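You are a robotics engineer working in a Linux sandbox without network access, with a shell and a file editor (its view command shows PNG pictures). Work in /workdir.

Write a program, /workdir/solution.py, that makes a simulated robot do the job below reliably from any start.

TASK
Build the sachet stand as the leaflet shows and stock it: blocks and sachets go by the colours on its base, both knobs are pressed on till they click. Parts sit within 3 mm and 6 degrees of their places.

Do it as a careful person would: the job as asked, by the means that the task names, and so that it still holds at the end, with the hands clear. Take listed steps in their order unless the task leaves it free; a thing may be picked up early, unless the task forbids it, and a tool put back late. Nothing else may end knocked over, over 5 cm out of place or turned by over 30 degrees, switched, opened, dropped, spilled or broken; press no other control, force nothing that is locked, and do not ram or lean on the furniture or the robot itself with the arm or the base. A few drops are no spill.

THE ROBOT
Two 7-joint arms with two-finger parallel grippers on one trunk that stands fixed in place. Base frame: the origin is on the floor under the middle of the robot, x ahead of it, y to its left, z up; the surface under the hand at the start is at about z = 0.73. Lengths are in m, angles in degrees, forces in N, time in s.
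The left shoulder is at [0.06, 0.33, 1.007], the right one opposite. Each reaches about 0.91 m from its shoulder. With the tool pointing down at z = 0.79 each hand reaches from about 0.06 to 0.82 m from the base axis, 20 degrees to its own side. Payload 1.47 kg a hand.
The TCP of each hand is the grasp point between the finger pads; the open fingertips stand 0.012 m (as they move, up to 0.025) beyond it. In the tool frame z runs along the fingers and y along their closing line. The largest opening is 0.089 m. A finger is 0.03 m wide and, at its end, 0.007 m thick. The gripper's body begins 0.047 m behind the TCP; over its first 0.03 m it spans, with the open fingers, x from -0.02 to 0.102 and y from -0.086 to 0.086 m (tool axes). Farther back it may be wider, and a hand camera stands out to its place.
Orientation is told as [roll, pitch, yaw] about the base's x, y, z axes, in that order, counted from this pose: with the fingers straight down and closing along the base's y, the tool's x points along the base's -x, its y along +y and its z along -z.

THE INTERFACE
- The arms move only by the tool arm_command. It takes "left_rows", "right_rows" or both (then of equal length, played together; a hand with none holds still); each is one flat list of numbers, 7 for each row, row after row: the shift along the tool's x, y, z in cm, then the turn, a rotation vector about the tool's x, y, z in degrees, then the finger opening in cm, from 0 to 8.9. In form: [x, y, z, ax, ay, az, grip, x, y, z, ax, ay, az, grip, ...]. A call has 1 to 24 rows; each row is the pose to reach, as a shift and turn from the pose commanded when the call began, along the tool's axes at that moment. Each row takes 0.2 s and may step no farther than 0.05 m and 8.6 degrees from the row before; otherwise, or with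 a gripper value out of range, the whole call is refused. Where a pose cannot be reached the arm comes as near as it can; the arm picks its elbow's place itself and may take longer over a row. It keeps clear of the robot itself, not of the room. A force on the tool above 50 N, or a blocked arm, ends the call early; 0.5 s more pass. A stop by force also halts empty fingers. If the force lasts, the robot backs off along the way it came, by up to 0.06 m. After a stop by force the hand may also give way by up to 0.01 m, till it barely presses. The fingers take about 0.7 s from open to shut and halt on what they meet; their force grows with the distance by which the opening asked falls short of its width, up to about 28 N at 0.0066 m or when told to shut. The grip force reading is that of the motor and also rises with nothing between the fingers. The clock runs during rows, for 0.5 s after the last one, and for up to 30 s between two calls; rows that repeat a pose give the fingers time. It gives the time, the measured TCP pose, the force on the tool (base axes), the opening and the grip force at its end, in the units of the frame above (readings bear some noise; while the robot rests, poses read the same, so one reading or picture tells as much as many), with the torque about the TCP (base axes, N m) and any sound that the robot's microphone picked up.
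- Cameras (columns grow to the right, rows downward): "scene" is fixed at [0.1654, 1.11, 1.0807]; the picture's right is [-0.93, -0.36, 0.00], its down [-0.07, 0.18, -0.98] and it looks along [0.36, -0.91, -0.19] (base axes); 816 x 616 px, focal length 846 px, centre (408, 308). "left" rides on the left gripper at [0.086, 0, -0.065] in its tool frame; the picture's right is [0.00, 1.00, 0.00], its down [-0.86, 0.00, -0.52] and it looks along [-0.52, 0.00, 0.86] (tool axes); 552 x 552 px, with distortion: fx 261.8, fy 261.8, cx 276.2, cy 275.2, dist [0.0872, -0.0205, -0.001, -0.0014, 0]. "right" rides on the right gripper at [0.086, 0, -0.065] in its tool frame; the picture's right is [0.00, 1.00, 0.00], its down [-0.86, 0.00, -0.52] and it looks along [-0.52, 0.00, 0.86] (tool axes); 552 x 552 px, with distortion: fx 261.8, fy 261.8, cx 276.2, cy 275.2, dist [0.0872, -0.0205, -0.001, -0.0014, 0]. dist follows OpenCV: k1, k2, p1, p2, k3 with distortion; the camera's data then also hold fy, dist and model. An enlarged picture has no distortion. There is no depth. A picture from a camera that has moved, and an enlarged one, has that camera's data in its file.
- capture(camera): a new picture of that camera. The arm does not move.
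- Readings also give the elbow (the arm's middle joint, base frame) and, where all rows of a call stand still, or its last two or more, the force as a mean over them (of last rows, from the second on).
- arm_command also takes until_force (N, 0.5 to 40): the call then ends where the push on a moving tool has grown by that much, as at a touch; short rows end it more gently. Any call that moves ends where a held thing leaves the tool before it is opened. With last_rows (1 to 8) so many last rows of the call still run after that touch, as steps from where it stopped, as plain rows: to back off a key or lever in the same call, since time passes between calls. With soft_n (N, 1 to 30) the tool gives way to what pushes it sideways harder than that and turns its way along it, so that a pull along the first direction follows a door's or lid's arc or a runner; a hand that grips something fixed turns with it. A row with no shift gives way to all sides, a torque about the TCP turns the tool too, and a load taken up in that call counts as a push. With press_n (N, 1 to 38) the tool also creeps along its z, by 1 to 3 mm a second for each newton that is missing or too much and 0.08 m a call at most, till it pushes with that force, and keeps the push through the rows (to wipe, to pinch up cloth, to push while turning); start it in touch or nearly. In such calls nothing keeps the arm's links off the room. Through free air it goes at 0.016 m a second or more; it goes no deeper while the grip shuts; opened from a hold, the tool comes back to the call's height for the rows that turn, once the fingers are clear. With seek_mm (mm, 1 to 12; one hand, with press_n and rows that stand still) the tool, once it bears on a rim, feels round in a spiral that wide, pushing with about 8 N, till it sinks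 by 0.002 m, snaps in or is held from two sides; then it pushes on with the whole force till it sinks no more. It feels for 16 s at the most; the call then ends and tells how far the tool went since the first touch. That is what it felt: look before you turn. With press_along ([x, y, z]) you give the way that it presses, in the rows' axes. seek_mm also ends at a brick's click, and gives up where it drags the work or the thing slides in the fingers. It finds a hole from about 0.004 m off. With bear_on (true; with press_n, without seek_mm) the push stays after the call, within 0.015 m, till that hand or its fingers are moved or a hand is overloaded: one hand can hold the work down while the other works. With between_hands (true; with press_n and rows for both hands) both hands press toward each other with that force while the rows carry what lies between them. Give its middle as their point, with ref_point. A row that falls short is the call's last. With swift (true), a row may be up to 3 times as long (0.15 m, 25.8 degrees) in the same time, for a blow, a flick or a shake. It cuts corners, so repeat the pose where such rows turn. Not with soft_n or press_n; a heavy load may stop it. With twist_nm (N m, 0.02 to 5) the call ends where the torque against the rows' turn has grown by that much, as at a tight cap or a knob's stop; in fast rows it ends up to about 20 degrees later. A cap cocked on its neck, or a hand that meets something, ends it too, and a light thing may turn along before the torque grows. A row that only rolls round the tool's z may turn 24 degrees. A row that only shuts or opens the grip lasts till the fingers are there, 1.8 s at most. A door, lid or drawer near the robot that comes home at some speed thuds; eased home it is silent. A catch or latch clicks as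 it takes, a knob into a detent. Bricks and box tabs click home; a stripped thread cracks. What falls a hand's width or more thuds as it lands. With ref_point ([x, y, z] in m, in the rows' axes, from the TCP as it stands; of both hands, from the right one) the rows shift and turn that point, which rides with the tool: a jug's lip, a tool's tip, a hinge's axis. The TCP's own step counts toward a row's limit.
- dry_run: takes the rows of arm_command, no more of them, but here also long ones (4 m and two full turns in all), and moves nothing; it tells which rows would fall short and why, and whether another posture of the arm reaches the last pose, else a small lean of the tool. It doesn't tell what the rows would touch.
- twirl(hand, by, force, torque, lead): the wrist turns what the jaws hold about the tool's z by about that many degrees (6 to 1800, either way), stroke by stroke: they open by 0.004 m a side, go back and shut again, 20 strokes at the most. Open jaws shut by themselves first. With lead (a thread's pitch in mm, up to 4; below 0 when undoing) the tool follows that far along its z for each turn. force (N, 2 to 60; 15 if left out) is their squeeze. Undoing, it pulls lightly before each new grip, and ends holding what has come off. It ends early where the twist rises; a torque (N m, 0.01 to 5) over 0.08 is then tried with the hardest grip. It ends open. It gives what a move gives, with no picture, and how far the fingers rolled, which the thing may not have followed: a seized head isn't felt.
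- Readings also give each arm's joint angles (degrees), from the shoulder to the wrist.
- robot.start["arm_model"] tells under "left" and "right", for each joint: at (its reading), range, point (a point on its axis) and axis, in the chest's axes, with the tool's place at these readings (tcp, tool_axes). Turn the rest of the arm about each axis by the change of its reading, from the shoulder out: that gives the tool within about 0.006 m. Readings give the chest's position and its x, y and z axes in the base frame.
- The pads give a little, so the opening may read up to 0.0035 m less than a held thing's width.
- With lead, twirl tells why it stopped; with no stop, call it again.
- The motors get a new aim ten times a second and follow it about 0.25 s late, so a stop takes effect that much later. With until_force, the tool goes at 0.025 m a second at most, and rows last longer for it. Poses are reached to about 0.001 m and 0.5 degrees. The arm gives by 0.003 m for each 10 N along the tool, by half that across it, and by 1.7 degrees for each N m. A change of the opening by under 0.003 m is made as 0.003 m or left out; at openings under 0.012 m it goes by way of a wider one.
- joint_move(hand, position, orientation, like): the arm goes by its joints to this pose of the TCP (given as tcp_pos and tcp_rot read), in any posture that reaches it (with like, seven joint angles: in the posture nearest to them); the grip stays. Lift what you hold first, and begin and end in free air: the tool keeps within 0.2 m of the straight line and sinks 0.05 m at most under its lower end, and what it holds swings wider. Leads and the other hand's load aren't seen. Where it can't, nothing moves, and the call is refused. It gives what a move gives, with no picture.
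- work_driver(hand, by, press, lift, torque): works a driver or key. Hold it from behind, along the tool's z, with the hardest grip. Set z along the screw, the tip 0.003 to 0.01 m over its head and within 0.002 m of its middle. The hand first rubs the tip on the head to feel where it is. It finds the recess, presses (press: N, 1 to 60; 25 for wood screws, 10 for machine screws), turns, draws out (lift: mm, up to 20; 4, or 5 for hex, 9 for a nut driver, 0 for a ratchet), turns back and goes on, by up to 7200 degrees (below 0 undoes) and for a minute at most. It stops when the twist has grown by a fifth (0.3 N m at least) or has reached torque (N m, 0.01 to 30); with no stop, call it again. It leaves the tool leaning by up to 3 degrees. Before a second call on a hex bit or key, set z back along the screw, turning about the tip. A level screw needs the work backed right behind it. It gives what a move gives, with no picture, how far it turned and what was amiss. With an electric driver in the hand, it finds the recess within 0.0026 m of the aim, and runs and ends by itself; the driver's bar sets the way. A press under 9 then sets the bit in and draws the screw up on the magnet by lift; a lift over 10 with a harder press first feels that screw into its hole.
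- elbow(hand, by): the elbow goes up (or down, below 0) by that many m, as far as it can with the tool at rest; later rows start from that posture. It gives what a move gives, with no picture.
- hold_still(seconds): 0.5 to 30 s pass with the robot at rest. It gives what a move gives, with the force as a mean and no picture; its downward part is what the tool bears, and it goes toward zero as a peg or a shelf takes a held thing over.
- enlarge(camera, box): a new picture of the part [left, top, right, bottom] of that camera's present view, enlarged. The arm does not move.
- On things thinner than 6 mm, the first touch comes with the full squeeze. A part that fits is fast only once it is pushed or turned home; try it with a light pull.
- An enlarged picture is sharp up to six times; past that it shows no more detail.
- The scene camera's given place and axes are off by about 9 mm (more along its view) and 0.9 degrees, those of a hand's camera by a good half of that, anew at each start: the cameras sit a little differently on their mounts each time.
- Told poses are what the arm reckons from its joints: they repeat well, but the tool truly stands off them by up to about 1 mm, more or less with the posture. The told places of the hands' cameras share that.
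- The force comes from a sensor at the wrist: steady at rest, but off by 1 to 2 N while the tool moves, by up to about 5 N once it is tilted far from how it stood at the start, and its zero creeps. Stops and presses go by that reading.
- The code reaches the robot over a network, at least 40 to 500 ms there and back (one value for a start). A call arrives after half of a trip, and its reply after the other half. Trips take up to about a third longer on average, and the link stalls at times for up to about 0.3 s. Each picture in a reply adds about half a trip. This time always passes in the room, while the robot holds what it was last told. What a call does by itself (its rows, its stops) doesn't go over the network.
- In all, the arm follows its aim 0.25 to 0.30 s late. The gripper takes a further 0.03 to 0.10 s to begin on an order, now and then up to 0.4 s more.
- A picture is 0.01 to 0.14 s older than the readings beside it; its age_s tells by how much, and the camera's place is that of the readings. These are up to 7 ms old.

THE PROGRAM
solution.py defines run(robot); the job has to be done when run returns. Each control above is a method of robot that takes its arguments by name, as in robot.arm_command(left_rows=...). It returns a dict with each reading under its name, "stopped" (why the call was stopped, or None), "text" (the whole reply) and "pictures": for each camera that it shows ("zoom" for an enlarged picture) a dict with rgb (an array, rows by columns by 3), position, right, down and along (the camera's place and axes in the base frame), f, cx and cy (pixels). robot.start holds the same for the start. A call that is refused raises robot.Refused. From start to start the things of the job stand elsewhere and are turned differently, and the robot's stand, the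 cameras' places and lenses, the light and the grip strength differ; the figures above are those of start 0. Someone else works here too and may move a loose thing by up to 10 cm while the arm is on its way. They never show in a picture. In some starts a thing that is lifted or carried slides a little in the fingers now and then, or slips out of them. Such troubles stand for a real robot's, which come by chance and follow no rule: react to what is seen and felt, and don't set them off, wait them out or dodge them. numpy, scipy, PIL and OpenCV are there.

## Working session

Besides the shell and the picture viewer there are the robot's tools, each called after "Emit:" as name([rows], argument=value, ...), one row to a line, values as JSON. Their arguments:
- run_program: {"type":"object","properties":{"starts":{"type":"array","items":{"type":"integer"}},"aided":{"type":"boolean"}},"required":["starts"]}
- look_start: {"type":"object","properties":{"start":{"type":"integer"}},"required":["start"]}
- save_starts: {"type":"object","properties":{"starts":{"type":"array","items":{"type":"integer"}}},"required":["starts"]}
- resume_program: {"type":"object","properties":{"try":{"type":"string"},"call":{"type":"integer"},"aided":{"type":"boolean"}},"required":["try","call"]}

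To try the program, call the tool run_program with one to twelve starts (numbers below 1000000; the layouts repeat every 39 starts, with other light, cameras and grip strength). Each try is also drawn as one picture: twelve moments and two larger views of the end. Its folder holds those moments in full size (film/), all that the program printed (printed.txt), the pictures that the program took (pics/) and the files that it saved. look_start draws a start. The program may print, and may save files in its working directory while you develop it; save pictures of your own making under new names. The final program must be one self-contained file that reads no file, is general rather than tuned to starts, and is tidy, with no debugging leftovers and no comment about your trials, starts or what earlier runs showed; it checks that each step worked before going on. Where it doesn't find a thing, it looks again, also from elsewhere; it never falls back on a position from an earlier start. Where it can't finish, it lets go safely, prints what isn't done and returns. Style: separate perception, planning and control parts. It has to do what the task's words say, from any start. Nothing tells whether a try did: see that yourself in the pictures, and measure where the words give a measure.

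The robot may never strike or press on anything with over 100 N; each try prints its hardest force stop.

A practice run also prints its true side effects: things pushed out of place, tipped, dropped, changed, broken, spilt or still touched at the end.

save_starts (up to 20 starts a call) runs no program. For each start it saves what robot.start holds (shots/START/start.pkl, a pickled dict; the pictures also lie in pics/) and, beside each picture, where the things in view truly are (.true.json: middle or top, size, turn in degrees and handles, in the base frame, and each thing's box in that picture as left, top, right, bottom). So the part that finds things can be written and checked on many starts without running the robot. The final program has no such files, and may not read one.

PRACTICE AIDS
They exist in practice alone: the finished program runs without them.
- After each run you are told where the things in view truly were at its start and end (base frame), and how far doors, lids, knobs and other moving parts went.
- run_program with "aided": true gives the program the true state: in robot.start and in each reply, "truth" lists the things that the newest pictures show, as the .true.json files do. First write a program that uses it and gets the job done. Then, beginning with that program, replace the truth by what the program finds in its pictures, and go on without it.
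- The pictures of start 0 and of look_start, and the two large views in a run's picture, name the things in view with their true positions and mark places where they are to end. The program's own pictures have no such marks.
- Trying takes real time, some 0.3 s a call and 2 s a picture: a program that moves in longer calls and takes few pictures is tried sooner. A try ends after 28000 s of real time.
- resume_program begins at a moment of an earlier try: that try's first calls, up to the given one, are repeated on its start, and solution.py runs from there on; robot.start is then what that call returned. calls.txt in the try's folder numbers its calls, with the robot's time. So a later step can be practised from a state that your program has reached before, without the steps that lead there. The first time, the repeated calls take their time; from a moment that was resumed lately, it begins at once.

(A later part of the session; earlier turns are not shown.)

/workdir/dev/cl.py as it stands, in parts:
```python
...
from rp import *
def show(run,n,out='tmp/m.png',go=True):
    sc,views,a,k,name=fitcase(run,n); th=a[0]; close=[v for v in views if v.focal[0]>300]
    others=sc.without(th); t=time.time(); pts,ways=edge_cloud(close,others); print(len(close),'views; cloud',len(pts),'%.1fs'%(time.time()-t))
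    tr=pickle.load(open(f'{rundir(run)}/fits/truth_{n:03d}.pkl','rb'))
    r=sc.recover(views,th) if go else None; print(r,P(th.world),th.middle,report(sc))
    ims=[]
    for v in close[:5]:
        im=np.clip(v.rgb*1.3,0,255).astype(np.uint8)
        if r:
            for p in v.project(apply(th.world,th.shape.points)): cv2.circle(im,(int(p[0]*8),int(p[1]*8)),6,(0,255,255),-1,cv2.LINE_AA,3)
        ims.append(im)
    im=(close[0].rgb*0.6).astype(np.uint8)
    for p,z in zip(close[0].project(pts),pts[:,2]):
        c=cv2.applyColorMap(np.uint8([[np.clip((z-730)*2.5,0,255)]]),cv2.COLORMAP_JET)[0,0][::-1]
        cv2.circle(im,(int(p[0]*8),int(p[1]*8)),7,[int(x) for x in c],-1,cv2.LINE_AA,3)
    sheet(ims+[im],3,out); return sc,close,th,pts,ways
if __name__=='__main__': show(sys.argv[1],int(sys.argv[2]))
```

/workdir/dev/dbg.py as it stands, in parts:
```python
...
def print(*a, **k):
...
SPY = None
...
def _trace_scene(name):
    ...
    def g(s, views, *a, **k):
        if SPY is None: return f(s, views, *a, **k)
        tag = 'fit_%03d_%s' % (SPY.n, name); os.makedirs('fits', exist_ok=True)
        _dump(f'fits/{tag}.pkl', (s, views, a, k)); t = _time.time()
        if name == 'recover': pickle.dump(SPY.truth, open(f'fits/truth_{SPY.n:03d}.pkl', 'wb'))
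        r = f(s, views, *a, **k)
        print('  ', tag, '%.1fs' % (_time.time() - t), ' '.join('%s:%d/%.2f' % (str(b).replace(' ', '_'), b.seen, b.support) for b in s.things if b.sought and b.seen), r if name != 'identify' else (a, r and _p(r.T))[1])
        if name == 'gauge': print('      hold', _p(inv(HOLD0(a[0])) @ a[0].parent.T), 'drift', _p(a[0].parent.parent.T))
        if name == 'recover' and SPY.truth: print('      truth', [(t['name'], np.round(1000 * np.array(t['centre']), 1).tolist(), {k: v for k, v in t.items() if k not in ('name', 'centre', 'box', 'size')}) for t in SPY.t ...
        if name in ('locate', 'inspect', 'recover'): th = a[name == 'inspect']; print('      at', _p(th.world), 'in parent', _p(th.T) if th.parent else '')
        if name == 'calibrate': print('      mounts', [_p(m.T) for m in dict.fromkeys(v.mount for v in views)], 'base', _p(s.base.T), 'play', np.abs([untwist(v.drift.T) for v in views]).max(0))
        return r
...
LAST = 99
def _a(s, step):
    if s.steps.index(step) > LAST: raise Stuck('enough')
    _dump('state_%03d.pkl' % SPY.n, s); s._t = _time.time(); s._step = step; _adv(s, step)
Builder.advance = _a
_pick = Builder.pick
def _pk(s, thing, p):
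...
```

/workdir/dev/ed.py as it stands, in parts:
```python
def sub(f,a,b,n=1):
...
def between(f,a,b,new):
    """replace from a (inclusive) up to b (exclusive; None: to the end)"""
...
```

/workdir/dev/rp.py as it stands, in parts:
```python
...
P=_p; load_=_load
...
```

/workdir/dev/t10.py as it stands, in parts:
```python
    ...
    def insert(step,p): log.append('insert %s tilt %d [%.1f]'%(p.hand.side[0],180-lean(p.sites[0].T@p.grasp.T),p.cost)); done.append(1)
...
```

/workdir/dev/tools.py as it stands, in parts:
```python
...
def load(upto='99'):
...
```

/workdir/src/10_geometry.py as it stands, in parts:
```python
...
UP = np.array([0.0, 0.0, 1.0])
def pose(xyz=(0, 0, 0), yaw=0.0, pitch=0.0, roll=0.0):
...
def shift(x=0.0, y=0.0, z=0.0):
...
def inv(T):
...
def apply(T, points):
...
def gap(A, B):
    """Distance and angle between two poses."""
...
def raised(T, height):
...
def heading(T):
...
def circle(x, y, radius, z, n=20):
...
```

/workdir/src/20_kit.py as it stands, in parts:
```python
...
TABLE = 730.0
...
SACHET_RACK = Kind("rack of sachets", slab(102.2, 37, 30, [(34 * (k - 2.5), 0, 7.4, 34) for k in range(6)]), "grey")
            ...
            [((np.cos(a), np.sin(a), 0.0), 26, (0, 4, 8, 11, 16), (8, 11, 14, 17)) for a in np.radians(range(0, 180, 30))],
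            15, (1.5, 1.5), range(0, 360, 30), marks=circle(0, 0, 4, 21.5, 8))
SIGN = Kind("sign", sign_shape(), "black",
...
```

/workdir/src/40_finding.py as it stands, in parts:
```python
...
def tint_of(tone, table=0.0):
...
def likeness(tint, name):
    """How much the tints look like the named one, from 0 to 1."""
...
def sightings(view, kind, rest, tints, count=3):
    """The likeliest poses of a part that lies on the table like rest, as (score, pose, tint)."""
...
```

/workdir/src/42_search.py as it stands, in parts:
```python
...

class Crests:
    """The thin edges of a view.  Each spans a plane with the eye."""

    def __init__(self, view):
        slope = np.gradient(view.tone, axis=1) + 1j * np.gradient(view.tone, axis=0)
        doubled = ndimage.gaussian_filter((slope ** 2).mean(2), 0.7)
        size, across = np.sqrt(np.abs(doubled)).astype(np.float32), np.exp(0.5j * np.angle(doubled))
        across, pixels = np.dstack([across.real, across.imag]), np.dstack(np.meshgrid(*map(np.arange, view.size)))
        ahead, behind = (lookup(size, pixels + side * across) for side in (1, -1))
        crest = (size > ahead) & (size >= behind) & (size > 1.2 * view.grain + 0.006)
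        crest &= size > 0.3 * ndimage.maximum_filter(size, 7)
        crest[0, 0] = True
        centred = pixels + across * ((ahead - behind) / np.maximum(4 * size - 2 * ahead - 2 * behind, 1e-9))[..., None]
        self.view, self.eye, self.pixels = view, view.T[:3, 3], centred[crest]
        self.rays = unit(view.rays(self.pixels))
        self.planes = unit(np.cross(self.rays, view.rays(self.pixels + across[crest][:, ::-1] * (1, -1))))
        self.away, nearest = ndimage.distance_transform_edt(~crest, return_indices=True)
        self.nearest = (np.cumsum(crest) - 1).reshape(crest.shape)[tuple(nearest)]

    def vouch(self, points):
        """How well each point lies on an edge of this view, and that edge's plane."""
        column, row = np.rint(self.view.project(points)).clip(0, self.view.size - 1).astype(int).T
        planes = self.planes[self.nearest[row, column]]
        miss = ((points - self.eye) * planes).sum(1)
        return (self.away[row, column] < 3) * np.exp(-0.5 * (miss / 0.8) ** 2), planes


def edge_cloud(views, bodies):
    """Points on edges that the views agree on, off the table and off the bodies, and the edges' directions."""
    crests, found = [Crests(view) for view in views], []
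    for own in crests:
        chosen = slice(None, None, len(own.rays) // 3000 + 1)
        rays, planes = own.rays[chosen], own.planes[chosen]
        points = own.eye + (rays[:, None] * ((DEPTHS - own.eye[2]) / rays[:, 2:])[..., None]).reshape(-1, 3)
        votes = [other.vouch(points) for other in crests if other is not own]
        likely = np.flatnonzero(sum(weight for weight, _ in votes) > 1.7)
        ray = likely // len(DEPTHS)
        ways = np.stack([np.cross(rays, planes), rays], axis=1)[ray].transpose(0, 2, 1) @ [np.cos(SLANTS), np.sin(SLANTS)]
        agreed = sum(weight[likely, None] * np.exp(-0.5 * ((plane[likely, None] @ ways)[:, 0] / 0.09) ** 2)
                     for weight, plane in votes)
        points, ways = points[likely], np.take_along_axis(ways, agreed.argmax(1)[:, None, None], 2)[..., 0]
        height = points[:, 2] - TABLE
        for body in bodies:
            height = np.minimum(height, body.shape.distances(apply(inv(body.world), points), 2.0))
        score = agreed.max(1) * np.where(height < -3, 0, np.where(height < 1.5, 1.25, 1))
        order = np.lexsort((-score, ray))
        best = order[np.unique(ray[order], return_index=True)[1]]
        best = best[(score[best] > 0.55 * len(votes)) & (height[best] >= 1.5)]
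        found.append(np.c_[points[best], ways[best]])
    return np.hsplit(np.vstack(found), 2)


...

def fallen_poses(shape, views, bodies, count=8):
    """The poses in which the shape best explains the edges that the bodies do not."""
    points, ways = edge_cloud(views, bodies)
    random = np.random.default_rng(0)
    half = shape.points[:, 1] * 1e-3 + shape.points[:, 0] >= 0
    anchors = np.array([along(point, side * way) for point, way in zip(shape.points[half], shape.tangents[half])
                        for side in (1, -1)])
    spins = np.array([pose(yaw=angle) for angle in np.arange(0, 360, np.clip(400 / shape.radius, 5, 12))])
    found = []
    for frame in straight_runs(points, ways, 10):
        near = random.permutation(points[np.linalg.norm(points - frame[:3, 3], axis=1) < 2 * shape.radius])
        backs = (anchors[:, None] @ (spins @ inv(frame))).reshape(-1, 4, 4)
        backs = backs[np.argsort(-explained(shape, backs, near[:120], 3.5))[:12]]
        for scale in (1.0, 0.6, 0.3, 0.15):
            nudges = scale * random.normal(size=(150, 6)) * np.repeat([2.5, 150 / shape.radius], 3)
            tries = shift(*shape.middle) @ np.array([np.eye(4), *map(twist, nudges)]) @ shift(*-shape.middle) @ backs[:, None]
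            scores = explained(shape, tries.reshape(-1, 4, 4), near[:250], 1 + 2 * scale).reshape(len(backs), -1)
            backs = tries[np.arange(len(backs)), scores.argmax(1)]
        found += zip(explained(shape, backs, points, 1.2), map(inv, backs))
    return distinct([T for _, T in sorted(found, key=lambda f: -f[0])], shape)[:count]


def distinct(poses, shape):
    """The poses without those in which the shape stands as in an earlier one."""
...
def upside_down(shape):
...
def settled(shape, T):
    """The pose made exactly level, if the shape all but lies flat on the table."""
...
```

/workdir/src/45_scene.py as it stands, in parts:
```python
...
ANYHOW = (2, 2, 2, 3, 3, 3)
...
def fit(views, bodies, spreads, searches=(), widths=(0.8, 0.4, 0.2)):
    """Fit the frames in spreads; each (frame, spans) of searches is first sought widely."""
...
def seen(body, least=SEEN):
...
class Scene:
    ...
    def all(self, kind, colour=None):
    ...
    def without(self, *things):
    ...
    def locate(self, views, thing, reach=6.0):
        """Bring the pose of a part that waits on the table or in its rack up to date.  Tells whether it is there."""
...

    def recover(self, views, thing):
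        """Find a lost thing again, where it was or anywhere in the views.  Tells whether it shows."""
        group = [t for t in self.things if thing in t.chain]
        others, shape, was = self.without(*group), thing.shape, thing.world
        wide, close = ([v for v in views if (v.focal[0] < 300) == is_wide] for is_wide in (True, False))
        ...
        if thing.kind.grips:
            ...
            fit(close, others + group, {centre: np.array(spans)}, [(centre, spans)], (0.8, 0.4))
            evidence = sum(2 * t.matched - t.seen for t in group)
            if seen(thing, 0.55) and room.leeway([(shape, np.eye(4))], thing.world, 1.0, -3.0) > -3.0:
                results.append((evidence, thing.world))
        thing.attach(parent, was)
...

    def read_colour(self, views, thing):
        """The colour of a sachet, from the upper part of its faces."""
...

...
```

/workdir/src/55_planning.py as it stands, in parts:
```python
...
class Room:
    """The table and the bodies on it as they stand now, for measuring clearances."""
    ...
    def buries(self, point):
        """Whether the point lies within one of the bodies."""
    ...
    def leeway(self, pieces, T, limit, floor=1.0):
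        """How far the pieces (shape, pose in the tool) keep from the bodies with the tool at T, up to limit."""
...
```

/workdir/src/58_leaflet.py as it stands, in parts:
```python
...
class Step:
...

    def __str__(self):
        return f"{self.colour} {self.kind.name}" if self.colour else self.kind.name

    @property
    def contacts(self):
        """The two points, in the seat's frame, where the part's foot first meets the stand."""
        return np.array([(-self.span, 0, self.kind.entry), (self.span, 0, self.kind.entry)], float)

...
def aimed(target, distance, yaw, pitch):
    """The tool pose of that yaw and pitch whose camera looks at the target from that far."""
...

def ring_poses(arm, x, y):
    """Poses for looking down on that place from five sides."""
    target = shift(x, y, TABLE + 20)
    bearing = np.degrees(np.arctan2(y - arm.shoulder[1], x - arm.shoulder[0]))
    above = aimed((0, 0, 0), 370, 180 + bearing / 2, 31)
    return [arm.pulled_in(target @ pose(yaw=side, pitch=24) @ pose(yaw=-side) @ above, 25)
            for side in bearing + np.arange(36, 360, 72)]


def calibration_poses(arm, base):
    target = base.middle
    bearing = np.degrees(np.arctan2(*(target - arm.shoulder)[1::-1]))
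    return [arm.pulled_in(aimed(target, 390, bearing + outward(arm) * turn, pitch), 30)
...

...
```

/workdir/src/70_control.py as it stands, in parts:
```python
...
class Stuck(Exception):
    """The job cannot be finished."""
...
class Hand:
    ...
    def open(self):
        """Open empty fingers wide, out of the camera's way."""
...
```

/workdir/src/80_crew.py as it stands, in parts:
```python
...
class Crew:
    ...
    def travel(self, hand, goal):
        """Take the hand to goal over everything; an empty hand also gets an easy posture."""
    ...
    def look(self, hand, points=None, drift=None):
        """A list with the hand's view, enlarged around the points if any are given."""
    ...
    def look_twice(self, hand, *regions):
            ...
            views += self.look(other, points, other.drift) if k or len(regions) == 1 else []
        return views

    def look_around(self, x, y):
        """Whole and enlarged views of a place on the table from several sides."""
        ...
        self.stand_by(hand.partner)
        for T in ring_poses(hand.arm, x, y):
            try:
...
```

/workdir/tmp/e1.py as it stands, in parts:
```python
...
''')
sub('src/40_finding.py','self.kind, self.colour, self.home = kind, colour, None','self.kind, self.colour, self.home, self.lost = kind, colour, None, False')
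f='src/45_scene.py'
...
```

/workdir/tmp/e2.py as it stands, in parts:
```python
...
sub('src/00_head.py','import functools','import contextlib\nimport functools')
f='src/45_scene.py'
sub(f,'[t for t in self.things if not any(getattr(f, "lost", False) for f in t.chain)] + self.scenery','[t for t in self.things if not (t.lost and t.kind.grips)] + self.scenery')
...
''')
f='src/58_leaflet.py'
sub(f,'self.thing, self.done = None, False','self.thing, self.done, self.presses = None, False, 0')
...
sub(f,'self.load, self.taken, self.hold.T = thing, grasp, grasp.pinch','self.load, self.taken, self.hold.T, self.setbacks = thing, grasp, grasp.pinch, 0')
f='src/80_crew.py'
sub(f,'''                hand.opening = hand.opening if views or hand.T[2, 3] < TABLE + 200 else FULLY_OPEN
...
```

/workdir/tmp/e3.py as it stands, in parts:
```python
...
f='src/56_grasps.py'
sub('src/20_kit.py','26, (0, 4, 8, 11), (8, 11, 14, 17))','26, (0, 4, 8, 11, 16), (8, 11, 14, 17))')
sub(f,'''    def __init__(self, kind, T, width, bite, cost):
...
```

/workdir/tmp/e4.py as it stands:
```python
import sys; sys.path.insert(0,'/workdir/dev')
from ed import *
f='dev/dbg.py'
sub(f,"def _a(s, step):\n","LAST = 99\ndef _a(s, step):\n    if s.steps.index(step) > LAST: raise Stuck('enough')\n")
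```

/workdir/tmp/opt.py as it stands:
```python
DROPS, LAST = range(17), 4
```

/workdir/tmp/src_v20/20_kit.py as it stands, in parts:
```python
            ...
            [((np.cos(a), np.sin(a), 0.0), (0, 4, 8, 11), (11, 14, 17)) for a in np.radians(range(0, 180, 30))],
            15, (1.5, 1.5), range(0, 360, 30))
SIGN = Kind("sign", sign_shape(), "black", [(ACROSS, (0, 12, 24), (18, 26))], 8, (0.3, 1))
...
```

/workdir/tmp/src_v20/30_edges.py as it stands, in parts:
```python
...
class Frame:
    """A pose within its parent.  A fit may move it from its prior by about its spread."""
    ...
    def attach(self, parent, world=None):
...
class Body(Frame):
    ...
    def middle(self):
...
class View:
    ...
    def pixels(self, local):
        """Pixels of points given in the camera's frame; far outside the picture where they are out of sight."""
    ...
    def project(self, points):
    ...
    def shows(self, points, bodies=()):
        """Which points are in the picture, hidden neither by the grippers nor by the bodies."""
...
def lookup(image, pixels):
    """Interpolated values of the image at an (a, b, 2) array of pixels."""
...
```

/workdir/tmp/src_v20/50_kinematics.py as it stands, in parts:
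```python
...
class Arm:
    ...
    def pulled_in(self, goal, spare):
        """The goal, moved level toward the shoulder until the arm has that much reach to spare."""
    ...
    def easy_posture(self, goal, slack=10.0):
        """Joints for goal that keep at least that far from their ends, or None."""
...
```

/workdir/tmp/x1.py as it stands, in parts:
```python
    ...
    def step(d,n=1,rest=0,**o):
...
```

View /workdir/tmp/m.png

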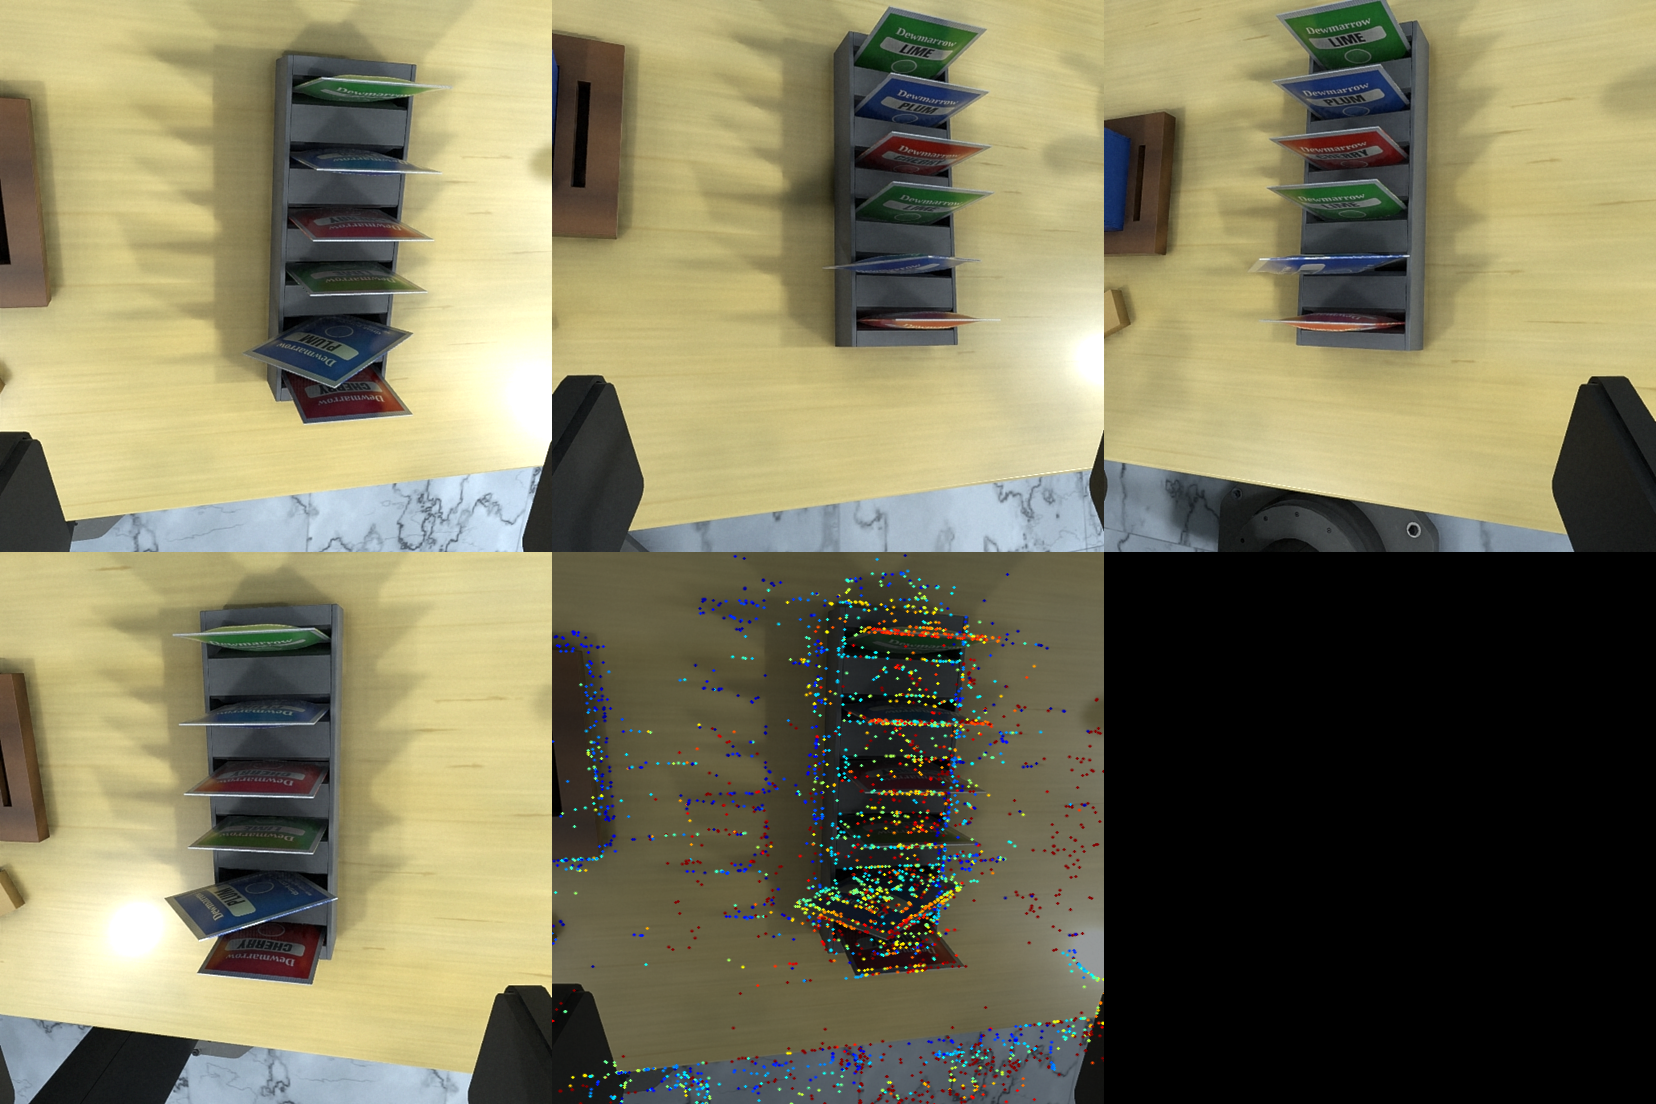

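```bash
cd /workdir && cat > tmp/e5.py <<'EOF'
import sys; sys.path.insert(0,'/workdir/dev')
from ed import *
f='src/42_search.py'
sub(f,'''class Crests:
''','''def painted(view, tint):
    """Where the picture shows that tint."""
    return likeness(tint_of(view.tone, np.percentile(view.tone[::8, ::8, 1], 60)), tint) > 0.1


def resemblance(views, thing, others):
    """The share of the thing's visible surface that has its tint."""
    corners = apply(thing.world, thing.shape.wire)
    inner = (corners + np.random.default_rng(0).permutation(corners)) / 2
    hits = [painted(view, thing.tint)[tuple(view.project(inner[view.shows(inner, others)]).astype(int).T[::-1])] for view in views]
    return np.concatenate([*hits, np.zeros(20)]).mean()


class Crests:
''')
sub(f,'def edge_cloud(views, bodies):','def edge_cloud(views, tint, bodies):')
sub(f,'''    """Points on edges that the views agree on, off the table and off the bodies, and the edges' directions."""''','''    """Points on edges by that tint that the views agree on, off the table and the bodies, and the edges' directions."""''')
sub(f,'''        chosen = slice(None, None, len(own.rays) // 3000 + 1)
''','''        beside = ndimage.maximum_filter(ndimage.minimum_filter(painted(own.view, tint), 3), 23)
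        chosen = np.flatnonzero(beside[tuple(own.pixels.astype(int).clip(0, own.view.size - 1).T[::-1])])
        chosen = chosen[::len(chosen) // 3000 + 1]
''')
sub(f,'(score[best] > 0.55 * len(votes))','(score[best] > 0.9 + 0.33 * len(votes))')
sub(f,'''def fallen_poses(shape, views, bodies, count=8):
    """The poses in which the shape best explains the edges that the bodies do not."""
    points, ways = edge_cloud(views, bodies)
''','''def fallen_poses(thing, views, bodies, count=8):
    """The poses in which the thing best explains the edges that the bodies do not."""
    shape, (points, ways) = thing.shape, edge_cloud(views, thing.tint, bodies)
''')
sub('src/40_finding.py','''    def __str__(self):
        return f"{self.colour} {self.kind.name}" if self.colour else self.kind.name
''','''    def __str__(self):
        return f"{self.colour} {self.kind.name}" if self.colour else self.kind.name

    @property
    def tint(self):
        return self.colour or self.kind.tint
''')
f='src/45_scene.py'
between(f,'    def recover(self','    def read_colour','''    def plausible(self, views, thing, others):
        """Whether the thing may lie as it has been fitted: it shows, has its tint and is not sunk into anything."""
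        plates = Room([t for t in others if t in self.things and not (t.kind.stands or thing.kind.stands)])
        return (seen(thing, 0.55) and plates.leeway([(thing.shape, np.eye(4))], thing.world, 1.0, -3.0) > -2.5
                and not Room(others).buries(thing.middle) and resemblance(views, thing, others) > 0.25)

    def recover(self, views, thing):
        """Find a lost thing again, where it was or anywhere in the views.  Tells whether it shows."""
        wide, close = ([v for v in views if (v.focal[0] < 300) == is_wide] for is_wide in (True, False))
        for rack in self.all(SACHET_RACK):
            self.locate(close, rack, 2)
        group = [t for t in self.things if thing in t.chain]
        others, shape, was, parent = self.without(*group), thing.shape, thing.world, thing.parent
        starts = [T @ pose(yaw=180 * round(heading(inv(T) @ was) / 180)) for view in wide if thing.kind.stands
                  for _, T, _ in sightings(view, thing.kind, np.eye(4), [thing.tint], 2)]
        if thing.kind.grips:
            starts += [T @ flip for T in fallen_poses(thing, close, others) for flip in (np.eye(4), upside_down(shape))]
        spans, results = np.array(ANYHOW if thing.kind.grips else (8, 8, 0, 0, 0, 3)), []
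        for T in distinct([was, *starts], shape):
            centre = Frame(T @ shift(*shape.middle))
            thing.attach(centre, T)
            fit(close, others + group, {centre: spans}, [(centre, spans)], (0.8, 0.4))
            if self.plausible(close, thing, others):
                results.append((sum(2 * t.matched - t.seen for t in group), thing.world))
        thing.attach(parent, was)
        if results:
            T = max(results, key=lambda r: r[0])[1]
            thing.attach(parent if gap(T, was)[0] < 4 else None, settled(shape, T))
            thing.lost = False
        return not thing.lost

''')
f='src/58_leaflet.py'
between(f,'def ring_poses','def calibration_poses','''def ring_poses(arm, x, y):
    """For each of five sides, the poses from which to look down on that place, the best first."""
    target = shift(x, y, TABLE + 20)
    bearing = np.degrees(np.arctan2(y - arm.shoulder[1], x - arm.shoulder[0]))
    above = aimed((0, 0, 0), 370, 180 + bearing / 2, 31)
    for side in bearing + np.arange(36, 360, 72):
        options = (arm.pulled_in(target @ pose(yaw=side, pitch=tilt) @ pose(yaw=spin - side) @ raised(above, higher), 25)
                   for tilt, higher in ((24, 0), (14, 50)) for spin in (0, -60, 60))
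        yield [T for T in options if arm.easy_posture(T) is not None]


''')
f='src/80_crew.py'
between(f,'        for T in ring_poses(','        return views\n\n    def lookouts','''        for options in ring_poses(hand.arm, x, y):
            for T in options:
                with contextlib.suppress(Trouble):
                    self.travel(hand, T)
                    hand.open()
                    views += self.look(hand) + self.look(hand, circle(x, y, 170, TABLE + 20))
                    break
''')
f='dev/cl.py'
sub(f,'edge_cloud(close,others)','edge_cloud(close,th.tint,others)')
sub(f,'''    r=sc.recover(views,th) if go''','''    cand=[]; pl=Scene.plausible
    def spy(s,v,t,o):
        r=pl(s,v,t,o); cand.append((2*t.matched-t.seen,'%s %s sup %.2f seen %d res %.2f %s'%(t.middle.round(),P(t.world).split('|')[1],t.support,t.seen,resemblance(v,t,o),r))); return r
    Scene.plausible=spy
    r=sc.recover(views,th) if go''')
sub(f,'    ims=[]\n','''    Scene.plausible=pl
    for e,l in sorted(cand,key=lambda c:-c[0])[:top]: print('    ',e,l)
    ims=[]
''')
sub(f,"go=True):","go=True,top=5):")
sub(f,"if __name__=='__main__': show(sys.argv[1],int(sys.argv[2]))","if __name__=='__main__':\n    for n in sys.argv[2:]: show(sys.argv[1],int(n))")
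EOF
python3 tmp/e5.py; ./py dev/cl.py 021_start0 62 110 213 227 246 269;  ./py dev/cl.py 021_start4 287 218 206; python3 -c "
import pickle;d=pickle.load(open('/workdir/shots/0/start.pkl','rb'));print(d['arm_model']['left']['range'],d['arm_model']['right']['range'])"
```

```text
5 views; cloud 4233 2.7s
True (639.5 -110.8 730.0 | 0.0 -0.0 10.4) [ 639.51 -110.82  748.  ] blue_block:1007/0.98
     1616 [ 640. -111.  749.]  0.2 -0.1 10.4) sup 0.95 seen 1808 res 0.93 True
     1581 [ 640. -111.  749.]  0.1 -0.1 10.4) sup 0.93 seen 1823 res 0.93 True
     973 [ 640. -111.  749.]  179.1 16.4 0.4) sup 0.98 seen 1007 res 0.91 True
     957 [ 640. -111.  749.]  -179.3 -16.3 -0.3) sup 0.98 seen 989 res 0.91 True
     43 [637. -96. 750.]  2.8 0.1 10.5) sup 0.51 seen 1767 res 0.79 False
5 views; cloud 3166 2.7s
True (484.6 -133.2 730.0 | 0.0 0.0 -144.8) [ 484.61 -133.2   748.  ] red_block:501/0.22
     1523 [ 485. -133.  749.]  0.4 0.3 -144.8) sup 0.90 seen 1911 res 0.95 True
     935 [ 485. -133.  749.]  -171.5 -54.4 -0.6) sup 0.93 seen 1091 res 0.95 True
     806 [ 487. -132.  748.]  0.1 0.2 -144.9) sup 0.71 seen 1916 res 0.92 True
     373 [ 487. -132.  749.]  54.1 -171.3 0.2) sup 0.67 seen 1093 res 0.92 True
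     -131 [631.   8. 743.]  49.3 56.6 85.0) sup 0.44 seen 1041 res 0.35 False
5 views; cloud 2276 2.8s
True (546.2 -234.0 735.4 | 1.0 -0.3 -89.3) [ 545.64 -234.3   776.4 ] blue_sachet:362/0.41
     725 [ 546. -234.  776.]  1.0 -0.3 -89.3) sup 0.93 seen 845 res 0.74 True
     647 [ 546. -234.  776.]  -127.8 126.2 -0.2) sup 0.87 seen 871 res 0.74 True
     472 [ 546. -234.  770.]  -127.3 125.7 -0.8) sup 0.79 seen 818 res 0.75 True
     442 [ 546. -234.  769.]  1.2 -0.6 -89.2) sup 0.78 seen 784 res 0.73 True
     144 [ 545. -235.  815.]  -126.7 125.4 -0.9) sup 0.55 seen 1336 res 0.47 True
4 views; cloud 1726 1.5s
True (544.9 -234.7 819.2 | 126.4 127.4 0.8) [ 545.42 -234.74  778.23] blue_sachet:769/0.38
     561 [ 545. -235.  778.]  126.4 127.4 0.8) sup 0.88 seen 737 res 0.76 True
     529 [ 545. -235.  776.]  0.3 0.0 90.2) sup 0.87 seen 719 res 0.75 True
     454 [ 545. -235.  778.]  -127.9 126.6 -1.1) sup 0.80 seen 746 res 0.72 True
     397 [ 545. -235.  778.]  -1.3 -1.3 -89.3) sup 0.77 seen 737 res 0.74 True
     320 [ 544. -233.  778.]  -124.0 -125.6 -1.8) sup 0.72 seen 740 res 0.75 True
5 views; cloud 2452 2.2s
True (841.4 -13.5 779.9 | 53.7 90.0 -91.0) [840.71 -54.51 779.95] blue_sachet:587/0.66
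     228 [845. -56. 787.]  -23.9 24.1 -88.2) sup 0.74 seen 468 res 0.20 False
     216 [841. -55. 780.]  53.7 90.0 -91.0) sup 0.70 seen 530 res 0.27 True
     216 [836. -54. 771.]  80.1 -48.6 47.2) sup 0.69 seen 574 res 0.20 False
     203 [844. -57. 787.]  111.1 -111.9 -29.1) sup 0.71 seen 473 res 0.33 True
     193 [836. -54. 771.]  -80.7 -47.4 -48.7) sup 0.66 seen 587 res 0.19 False
5 views; cloud 1669 2.1s
False (834.5 -141.2 772.0 | -82.3 -47.7 -48.3) [ 835.36 -100.25  771.05] blue_sachet:1156/0.38
     14 [ 690. -241.  769.]  -8.5 -16.9 86.2) sup 0.51 seen 608 res 0.19 False
     -60 [ 695. -250.  765.]  -72.2 58.4 60.2) sup 0.47 seen 924 res 0.17 False
     -70 [ 695. -250.  765.]  77.1 60.5 -59.5) sup 0.46 seen 924 res 0.19 False
     -106 [ 690. -241.  767.]  124.1 117.4 24.1) sup 0.41 seen 602 res 0.12 False
     -157 [828. -63. 868.]  8.0 -4.3 -87.6) sup 0.43 seen 1119 res 0.03 False
5 views; cloud 4603 2.4s
True (799.9 -169.1 752.8 | 23.3 24.5 87.5) [ 820.67 -168.64  788.1 ] blue_sachet:1400/0.40
     194 [ 821. -169.  788.]  23.3 24.5 87.5) sup 0.57 seen 1400 res 0.26 True
     176 [ 821. -169.  788.]  23.3 24.5 87.4) sup 0.56 seen 1400 res 0.26 True
     170 [ 820. -169.  787.]  -110.7 -110.4 30.2) sup 0.56 seen 1400 res 0.27 True
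     74 [ 824. -164.  792.]  81.1 -49.1 48.6) sup 0.53 seen 1400 res 0.36 False
     3 [ 533. -340.  765.]  4.5 128.5 -124.8) sup 0.56 seen 25 res 0.00 False
4 views; cloud 1817 1.5s
True (496.4 -357.2 760.1 | -36.9 -44.9 -79.8) [ 492.21 -324.72  784.8 ] blue_sachet:735/0.46
     617 [ 492. -325.  785.]  -36.9 -44.9 -79.8) sup 0.91 seen 761 res 0.80 True
     526 [ 493. -325.  785.]  100.0 -94.7 51.4) sup 0.84 seen 770 res 0.79 True
     307 [ 492. -315.  782.]  -100.4 -112.3 -37.0) sup 0.68 seen 833 res 0.73 True
     211 [ 492. -315.  783.]  28.2 -31.7 93.8) sup 0.63 seen 837 res 0.76 True
     15 [ 561. -103.  783.]  26.9 -85.8 -25.9) sup 0.51 seen 627 res 0.91 False
4 views; cloud 2185 1.4s
True (496.6 -356.9 761.3 | -36.9 -44.4 -80.1) [ 492.75 -324.48  786.13] blue_sachet:769/0.54
     611 [ 493. -324.  786.]  -36.9 -44.4 -80.1) sup 0.89 seen 783 res 0.82 True
     594 [ 493. -325.  786.]  99.8 -94.5 52.1) sup 0.88 seen 784 res 0.81 True
     445 [ 493. -329.  783.]  99.5 -94.7 52.1) sup 0.79 seen 767 res 0.84 True
     404 [ 493. -329.  783.]  -36.5 -44.2 -80.6) sup 0.76 seen 764 res 0.87 True
     183 [ 492. -315.  784.]  -100.8 -111.5 -37.0) sup 0.61 seen 797 res 0.76 True
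[[-175.0, 175.0], [-116.0, 118.0], [-175.0, 175.0], [-3.0, 181.0], [-175.0, 175.0], [-95.0, 178.0], [-175.0, 175.0]] [[-175.0, 175.0], [-116.0, 118.0], [-175.0, 175.0], [-3.0, 181.0], [-175.0, 175.0], [-95.0, 178.0], [-175.0, 175.0]]
```

```bash
cd /workdir && cat > tmp/e6.py <<'EOF'
import sys; sys.path.insert(0,'/workdir/dev')
from ed import *
f='src/42_search.py'
sub(f,'''class Crests:
''','''def right_way_up(views, thing, bodies):
    """From -1 to 1: whether the part's marks are lighter than the places where they would be if it were upside down."""
    marks = thing.kind.marks
    pair = apply(thing.world, marks), apply(thing.world, marks * (1, 1, -1) + thing.shape.high[2] * UP)
    lighter = [np.zeros(5)]
    for view in views if len(marks) else ():
        here, there = (lookup(view.tone, view.project(points)[None])[0].mean(1) for points in pair)
        lighter.append((here - there)[view.shows(pair[0], bodies) & view.shows(pair[1], bodies)])
    return np.tanh(np.concatenate(lighter).mean() / 0.15)


class Crests:
''')
f='src/45_scene.py'
sub(f,'seen(thing, 0.55) and','seen(thing, 0.6) and')
sub(f,'others) > 0.25)','others) > 0.45)')
sub(f,'''                results.append((sum(2 * t.matched - t.seen for t in group), thing.world))
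''','''                evidence = sum(2 * t.matched - t.seen for t in group)
                results.append((evidence * (1 + 0.25 * right_way_up(close, thing, others + group)), thing.world))
''')
sub('src/20_kit.py',', range(0, 360, 30), marks=circle(0, 0, 4, 21.5, 8))',', range(0, 360, 30))')
sub('dev/cl.py',"res %.2f %s'%(","res %.2f up %.2f %s'%(")
sub('dev/cl.py',"resemblance(v,t,o),r)","resemblance(v,t,o),right_way_up(v,t,o+[t]),r)")
f='dev/dbg.py'
sub(f,"    if s.steps.index(step) > LAST: raise Stuck('enough')\n","    if s.steps.index(step) > LAST: raise Stuck('enough')\n    step.n = getattr(step, 'n', 0) + 1\n    if step.n > 16: raise Stuck('too long')\n")
sub(f,"        r = f(s, views, *a, **k)\n","        r = f(s, views, *a, **k)\n        if name == 'locate' and a[0].kind is SACHET_RACK: return r\n")
sub(f,"tag = 'fit_%03d_%s' % (SPY.n, name); os","if name == 'locate' and a[0].kind is SACHET_RACK: return f(s, views, *a, **k)\n        tag = 'fit_%03d_%s' % (SPY.n, name); os")
sub(f,"\n        if name == 'locate' and a[0].kind is SACHET_RACK: return r\n","\n")
sub(f,"' '.join('%s:%d/%.2f' % (str(b).replace(' ', '_'), b.seen, b.support) for b in s.things if b.sought and b.seen)","' '.join('%s:%d/%.2f' % (str(b).replace(' ', '_'), b.seen, b.support) for b in s.things if b.sought and b.seen and name != 'recover')")
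EOF
python3 tmp/e6.py; ./py dev/cl.py 021_start0 213 227 246 ;  ./py dev/cl.py 021_start4 206; echo "DROPS, LAST = range(3,17), 99" > tmp/opt.py; dev/mk.sh dev/dbg.py tmp/opt.py
```

```text
5 views; cloud 2276 2.4s
True (546.2 -234.0 735.4 | 1.0 -0.3 -89.3) [ 545.64 -234.3   776.4 ] blue_sachet:362/0.41
     725 [ 546. -234.  776.]  1.0 -0.3 -89.3) sup 0.93 seen 845 res 0.74 up 1.00 True
     647 [ 546. -234.  776.]  -127.8 126.2 -0.2) sup 0.87 seen 871 res 0.74 up -1.00 True
     472 [ 546. -234.  770.]  -127.3 125.7 -0.8) sup 0.79 seen 818 res 0.75 up -0.78 True
     442 [ 546. -234.  769.]  1.2 -0.6 -89.2) sup 0.78 seen 784 res 0.73 up 0.78 True
     144 [ 545. -235.  815.]  -126.7 125.4 -0.9) sup 0.55 seen 1336 res 0.47 up -0.79 False
4 views; cloud 1726 1.5s
True (545.2 -234.7 734.7 | 0.3 0.0 90.2) [ 545.38 -234.81  775.71] blue_sachet:769/0.38
     561 [ 545. -235.  778.]  126.4 127.4 0.8) sup 0.88 seen 737 res 0.76 up -1.00 True
     529 [ 545. -235.  776.]  0.3 0.0 90.2) sup 0.87 seen 719 res 0.75 up 1.00 True
     454 [ 545. -235.  778.]  -127.9 126.6 -1.1) sup 0.80 seen 746 res 0.72 up -1.00 True
     397 [ 545. -235.  778.]  -1.3 -1.3 -89.3) sup 0.77 seen 737 res 0.74 up 1.00 True
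     320 [ 544. -233.  778.]  -124.0 -125.6 -1.8) sup 0.72 seen 740 res 0.75 up -1.00 True
5 views; cloud 2452 2.2s
False (546.7 -214.2 807.2 | -0.1 -0.2 82.2) [ 546.56 -214.28  848.21] blue_sachet:587/0.66
     228 [845. -56. 787.]  -23.9 24.1 -88.2) sup 0.74 seen 468 res 0.20 up -0.94 False
     216 [841. -55. 780.]  53.7 90.0 -91.0) sup 0.70 seen 530 res 0.27 up 0.29 False
     216 [836. -54. 771.]  80.1 -48.6 47.2) sup 0.69 seen 574 res 0.20 up 0.00 False
     203 [844. -57. 787.]  111.1 -111.9 -29.1) sup 0.71 seen 473 res 0.33 up 0.97 False
     193 [836. -54. 771.]  -80.7 -47.4 -48.7) sup 0.66 seen 587 res 0.19 up -0.01 False
4 views; cloud 2185 1.6s
True (496.6 -356.9 761.3 | -36.9 -44.4 -80.1) [ 492.75 -324.48  786.13] blue_sachet:769/0.54
     611 [ 493. -324.  786.]  -36.9 -44.4 -80.1) sup 0.89 seen 783 res 0.82 up 0.95 True
     594 [ 493. -325.  786.]  99.8 -94.5 52.1) sup 0.88 seen 784 res 0.81 up -0.93 True
     445 [ 493. -329.  783.]  99.5 -94.7 52.1) sup 0.79 seen 767 res 0.84 up -0.61 True
     404 [ 493. -329.  783.]  -36.5 -44.2 -80.6) sup 0.76 seen 764 res 0.87 up 0.56 True
     183 [ 492. -315.  784.]  -100.8 -111.5 -37.0) sup 0.61 seen 797 res 0.76 up -0.89 True
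```

Emit:
run_program(starts=[0,4,6,8], aided=true)

```text
start 0: the program ran to its end; ended at 549 s after 316 calls; force stops 0; side effects: none; picture: runs/022_start0/film.png
truly, at the start (base frame, m): stand base middle [0.587, 0.039, 0.738], turned -83.0 degrees; end board middle [0.527, 0.272, 0.816], turned 0.0 degrees; side rail middle [0.595, 0.348, 0.755], turned 0.0 degrees; end board middle [0.663, 0.272, 0.816], turned 0.0 degrees; side rail middle [0.595, 0.31, 0.755], turned 0.0 degrees; top bar middle [0.459, 0.063, 0.736], turned -82.0 degrees; drinks sign middle [0.595, 0.234, 0.758], turned 0.0 degrees; sachet block middle [0.716, -0.056, 0.748], turned 6.0 degrees; lime sachet middle [0.58, -0.235, 0.775], turned -90.0 degrees; lime sachet middle [0.682, -0.235, 0.775], turned -90.0 degrees; sachet block middle [0.455, -0.145, 0.748], turned -12.0 degrees; cherry sachet middle [0.509, -0.235, 0.775], turned -90.0 degrees; cherry sachet middle [0.611, -0.235, 0.775], turned -90.0 degrees; sachet block middle [0.644, -0.151, 0.748], turned -3.0 degrees; plum sachet middle [0.543, -0.235, 0.775], turned -90.0 degrees; plum sachet middle [0.645, -0.235, 0.775], turned -90.0 degrees
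truly, at the end (base frame, m): stand base middle [0.587, 0.039, 0.738], turned -83.0 degrees; end board middle [0.527, 0.272, 0.816], turned 0.0 degrees; side rail middle [0.595, 0.348, 0.755], turned 0.0 degrees; end board middle [0.663, 0.272, 0.816], turned 0.0 degrees; side rail middle [0.595, 0.31, 0.755], turned 0.0 degrees; top bar middle [0.459, 0.063, 0.736], turned -82.0 degrees; drinks sign middle [0.595, 0.234, 0.758], turned 0.0 degrees; sachet block middle [0.579, 0.105, 0.759], turned 8.0 degrees; lime sachet middle [0.58, -0.235, 0.775], turned -90.0 degrees; lime sachet middle [0.682, -0.235, 0.775], turned -90.0 degrees; sachet block middle [0.587, 0.039, 0.759], turned 8.0 degrees; cherry sachet middle [0.509, -0.235, 0.775], turned -90.0 degrees; cherry sachet middle [0.611, -0.235, 0.775], turned -90.0 degrees; sachet block middle [0.596, -0.026, 0.759], turned 8.0 degrees; plum sachet middle [0.53, -0.146, 0.735], turned -117.0 degrees; plum sachet middle [0.645, -0.235, 0.775], turned -90.0 degrees
the blue sachet was dropped for practice; the blue sachet was not between the fingers; the blue sachet was not between the fingers; the blue sachet was not between the fingers; the blue sachet was not between the fingers; the blue sachet was not between the fingers; the blue sachet was not between the fingers; the blue sachet was not between the fingers; Stopped: too long.  Not done: blue sachet, blue sachet, red sachet, red sachet, green sachet, green sachet, en; END calls 316 sim 549.0 real 383 waiting 211 | fitted 3

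start 4: the program ran to its end; ended at 708 s after 477 calls; force stops 0; side effects: none; picture: runs/022_start4/film.png
truly, at the start (base frame, m): stand base middle [0.562, -0.041, 0.738], turned -90.0 degrees; end board middle [0.477, 0.172, 0.816], turned 0.0 degrees; side rail middle [0.545, 0.248, 0.755], turned 0.0 degrees; end board middle [0.613, 0.172, 0.816], turned 0.0 degrees; side rail middle [0.545, 0.21, 0.755], turned 0.0 degrees; top bar middle [0.413, -0.015, 0.736], turned -65.0 degrees; drinks sign middle [0.545, 0.134, 0.758], turned 0.0 degrees; sachet block middle [0.714, -0.255, 0.748], turned -31.0 degrees; lime sachet middle [0.53, -0.335, 0.775], turned -90.0 degrees; lime sachet middle [0.632, -0.335, 0.775], turned -90.0 degrees; sachet block middle [0.418, -0.245, 0.748], turned -160.0 degrees; cherry sachet middle [0.459, -0.335, 0.775], turned -90.0 degrees; cherry sachet middle [0.561, -0.335, 0.775], turned -90.0 degrees; sachet block middle [0.601, -0.23, 0.748], turned -17.0 degrees; plum sachet middle [0.493, -0.335, 0.775], turned -90.0 degrees; plum sachet middle [0.595, -0.335, 0.775], turned -90.0 degrees
truly, at the end (base frame, m): stand base middle [0.562, -0.041, 0.738], turned -90.0 degrees; end board middle [0.477, 0.172, 0.816], turned 0.0 degrees; side rail middle [0.545, 0.248, 0.755], turned 0.0 degrees; end board middle [0.613, 0.172, 0.816], turned 0.0 degrees; side rail middle [0.545, 0.21, 0.755], turned 0.0 degrees; top bar middle [0.413, -0.015, 0.736], turned -65.0 degrees; drinks sign middle [0.545, 0.134, 0.758], turned 0.0 degrees; sachet block middle [0.561, 0.025, 0.759], turned 1.0 degrees; lime sachet middle [0.53, -0.335, 0.775], turned -90.0 degrees; lime sachet middle [0.632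, -0.335, 0.775], turned -90.0 degrees; sachet block middle [0.561, -0.041, 0.759], turned -179.0 degrees; cherry sachet middle [0.561, -0.027, 0.786], turned 1.0 degrees; cherry sachet middle [0.62, -0.225, 0.735], turned -18.0 degrees; sachet block middle [0.562, -0.106, 0.759], turned 1.0 degrees; plum sachet middle [0.563, -0.119, 0.786], turned 1.0 degrees; plum sachet middle [0.563, -0.094, 0.786], turned 1.0 degrees
the blue sachet was dropped for practice; the blue sachet was dropped for practice; the red sachet was dropped for practice; the red sachet was dropped for practice; the red sachet was not between the fingers; the red sachet was not between the fingers; the red sachet was not between the fingers; the red sachet was not between the fingers; the red sachet was not between the fingers; the red sachet was not between the fingers; the red sachet was not between the fingers; Stopped: too long.  Not done: red sachet, green sachet, green sachet, end board, end board, side rail, side ra; END calls 477 sim 708.3 real 459 waiting 291 | fitted 6

start 6: the program ran to its end; ended at 714 s after 327 calls; force stops 0; side effects: none; picture: runs/022_start6/film.png
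truly, at the start (base frame, m): stand base middle [0.552, 0.039, 0.738], turned -79.0 degrees; end board middle [0.477, 0.272, 0.816], turned 0.0 degrees; side rail middle [0.545, 0.348, 0.755], turned 0.0 degrees; end board middle [0.613, 0.272, 0.816], turned 0.0 degrees; side rail middle [0.545, 0.31, 0.755], turned 0.0 degrees; top bar middle [0.417, 0.041, 0.736], turned -85.0 degrees; drinks sign middle [0.545, 0.234, 0.758], turned 0.0 degrees; sachet block middle [0.698, -0.193, 0.748], turned -104.0 degrees; lime sachet middle [0.529, -0.235, 0.775], turned -90.0 degrees; lime sachet middle [0.631, -0.235, 0.775], turned -90.0 degrees; sachet block middle [0.382, -0.236, 0.748], turned -90.0 degrees; cherry sachet middle [0.459, -0.235, 0.775], turned -90.0 degrees; cherry sachet middle [0.561, -0.235, 0.775], turned -90.0 degrees; sachet block middle [0.561, -0.147, 0.748], turned -174.0 degrees; plum sachet middle [0.493, -0.235, 0.775], turned -90.0 degrees; plum sachet middle [0.595, -0.235, 0.775], turned -90.0 degrees
truly, at the end (base frame, m): stand base middle [0.552, 0.039, 0.738], turned -79.0 degrees; end board middle [0.477, 0.272, 0.816], turned 0.0 degrees; side rail middle [0.545, 0.348, 0.755], turned 0.0 degrees; end board middle [0.613, 0.272, 0.816], turned 0.0 degrees; side rail middle [0.545, 0.31, 0.755], turned 0.0 degrees; top bar middle [0.417, 0.041, 0.736], turned -85.0 degrees; drinks sign middle [0.545, 0.234, 0.758], turned 0.0 degrees; sachet block middle [0.54, 0.104, 0.759], turned 11.0 degrees; lime sachet middle [0.529, -0.235, 0.775], turned -90.0 degrees; lime sachet middle [0.631, -0.235, 0.775], turned -90.0 degrees; sachet block middle [0.553, 0.039, 0.759], turned 11.0 degrees; cherry sachet middle [0.459, -0.235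, 0.775], turned -90.0 degrees; cherry sachet middle [0.561, -0.235, 0.775], turned -90.0 degrees; sachet block middle [0.566, -0.026, 0.759], turned -169.0 degrees; plum sachet middle [0.489, -0.109, 0.735], turned -134.0 degrees; plum sachet middle [0.595, -0.235, 0.775], turned -90.0 degrees
the blue sachet was dropped for practice; the blue sachet was not between the fingers; the blue sachet was not between the fingers; the blue sachet was not between the fingers; the blue sachet was not between the fingers; the blue sachet was not between the fingers; the blue sachet was not between the fingers; the blue sachet was not between the fingers; Stopped: too long.  Not done: blue sachet, blue sachet, red sachet, red sachet, green sachet, green sachet, en; END calls 327 sim 714.1 real 403 waiting 244 | fitted 3

start 8: the program ran to its end; ended at 752 s after 476 calls; force stops 0; side effects: none; picture: runs/022_start8/film.png
truly, at the start (base frame, m): stand base middle [0.543, 0.088, 0.738], turned -90.0 degrees; end board middle [0.477, 0.322, 0.816], turned 0.0 degrees; side rail middle [0.545, 0.398, 0.755], turned 0.0 degrees; end board middle [0.613, 0.322, 0.816], turned 0.0 degrees; side rail middle [0.545, 0.36, 0.755], turned 0.0 degrees; top bar middle [0.446, 0.023, 0.736], turned -91.0 degrees; drinks sign middle [0.545, 0.284, 0.758], turned 0.0 degrees; sachet block middle [0.704, -0.107, 0.748], turned 117.0 degrees; lime sachet middle [0.53, -0.185, 0.775], turned -90.0 degrees; lime sachet middle [0.632, -0.185, 0.775], turned -90.0 degrees; sachet block middle [0.38, -0.062, 0.748], turned 82.0 degrees; cherry sachet middle [0.459, -0.185, 0.775], turned -90.0 degrees; cherry sachet middle [0.561, -0.185, 0.775], turned -90.0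 degrees; sachet block middle [0.554, -0.087, 0.748], turned -8.0 degrees; plum sachet middle [0.493, -0.185, 0.775], turned -90.0 degrees; plum sachet middle [0.595, -0.185, 0.775], turned -90.0 degrees
truly, at the end (base frame, m): stand base middle [0.543, 0.088, 0.738], turned -90.0 degrees; end board middle [0.477, 0.322, 0.816], turned 0.0 degrees; side rail middle [0.545, 0.398, 0.755], turned 0.0 degrees; end board middle [0.613, 0.322, 0.816], turned 0.0 degrees; side rail middle [0.545, 0.36, 0.755], turned 0.0 degrees; top bar middle [0.446, 0.023, 0.736], turned -91.0 degrees; drinks sign middle [0.545, 0.284, 0.758], turned 0.0 degrees; sachet block middle [0.543, 0.154, 0.759], turned -179.0 degrees; lime sachet middle [0.526, -0.185, 0.775], turned -90.0 degrees; lime sachet middle [0.632, -0.185, 0.775], turned -90.0 degrees; sachet block middle [0.543, 0.088, 0.759], turned -179.0 degrees; cherry sachet middle [0.543, 0.076, 0.786], turned 1.0 degrees; cherry sachet middle [0.576, -0.168, 0.767], turned -173.0 degrees; sachet block middle [0.544, 0.022, 0.759], turned 1.0 degrees; plum sachet middle [0.544, 0.007, 0.786], turned -179.0 degrees; plum sachet middle [0.544, 0.034, 0.786], turned 1.0 degrees
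the blue sachet was dropped for practice; the blue sachet was dropped for practice; the red sachet was dropped for practice; the red sachet was dropped for practice; the red sachet was not between the fingers; REFUSED joint_move it found no way there; nothing moved; the red sachet was not between the fingers; the red sachet was not between the fingers; the red sachet was not between the fingers; the red sachet was not between the fingers; the red sachet was not between the fingers; the red sachet was not between the fingers; Stopped: too long.  Not done: red sachet, green sachet, green sachet, end board, end board, side rail, side ra; END calls 475 sim 751.7 real 487 waiting 308 | fitted 6
```

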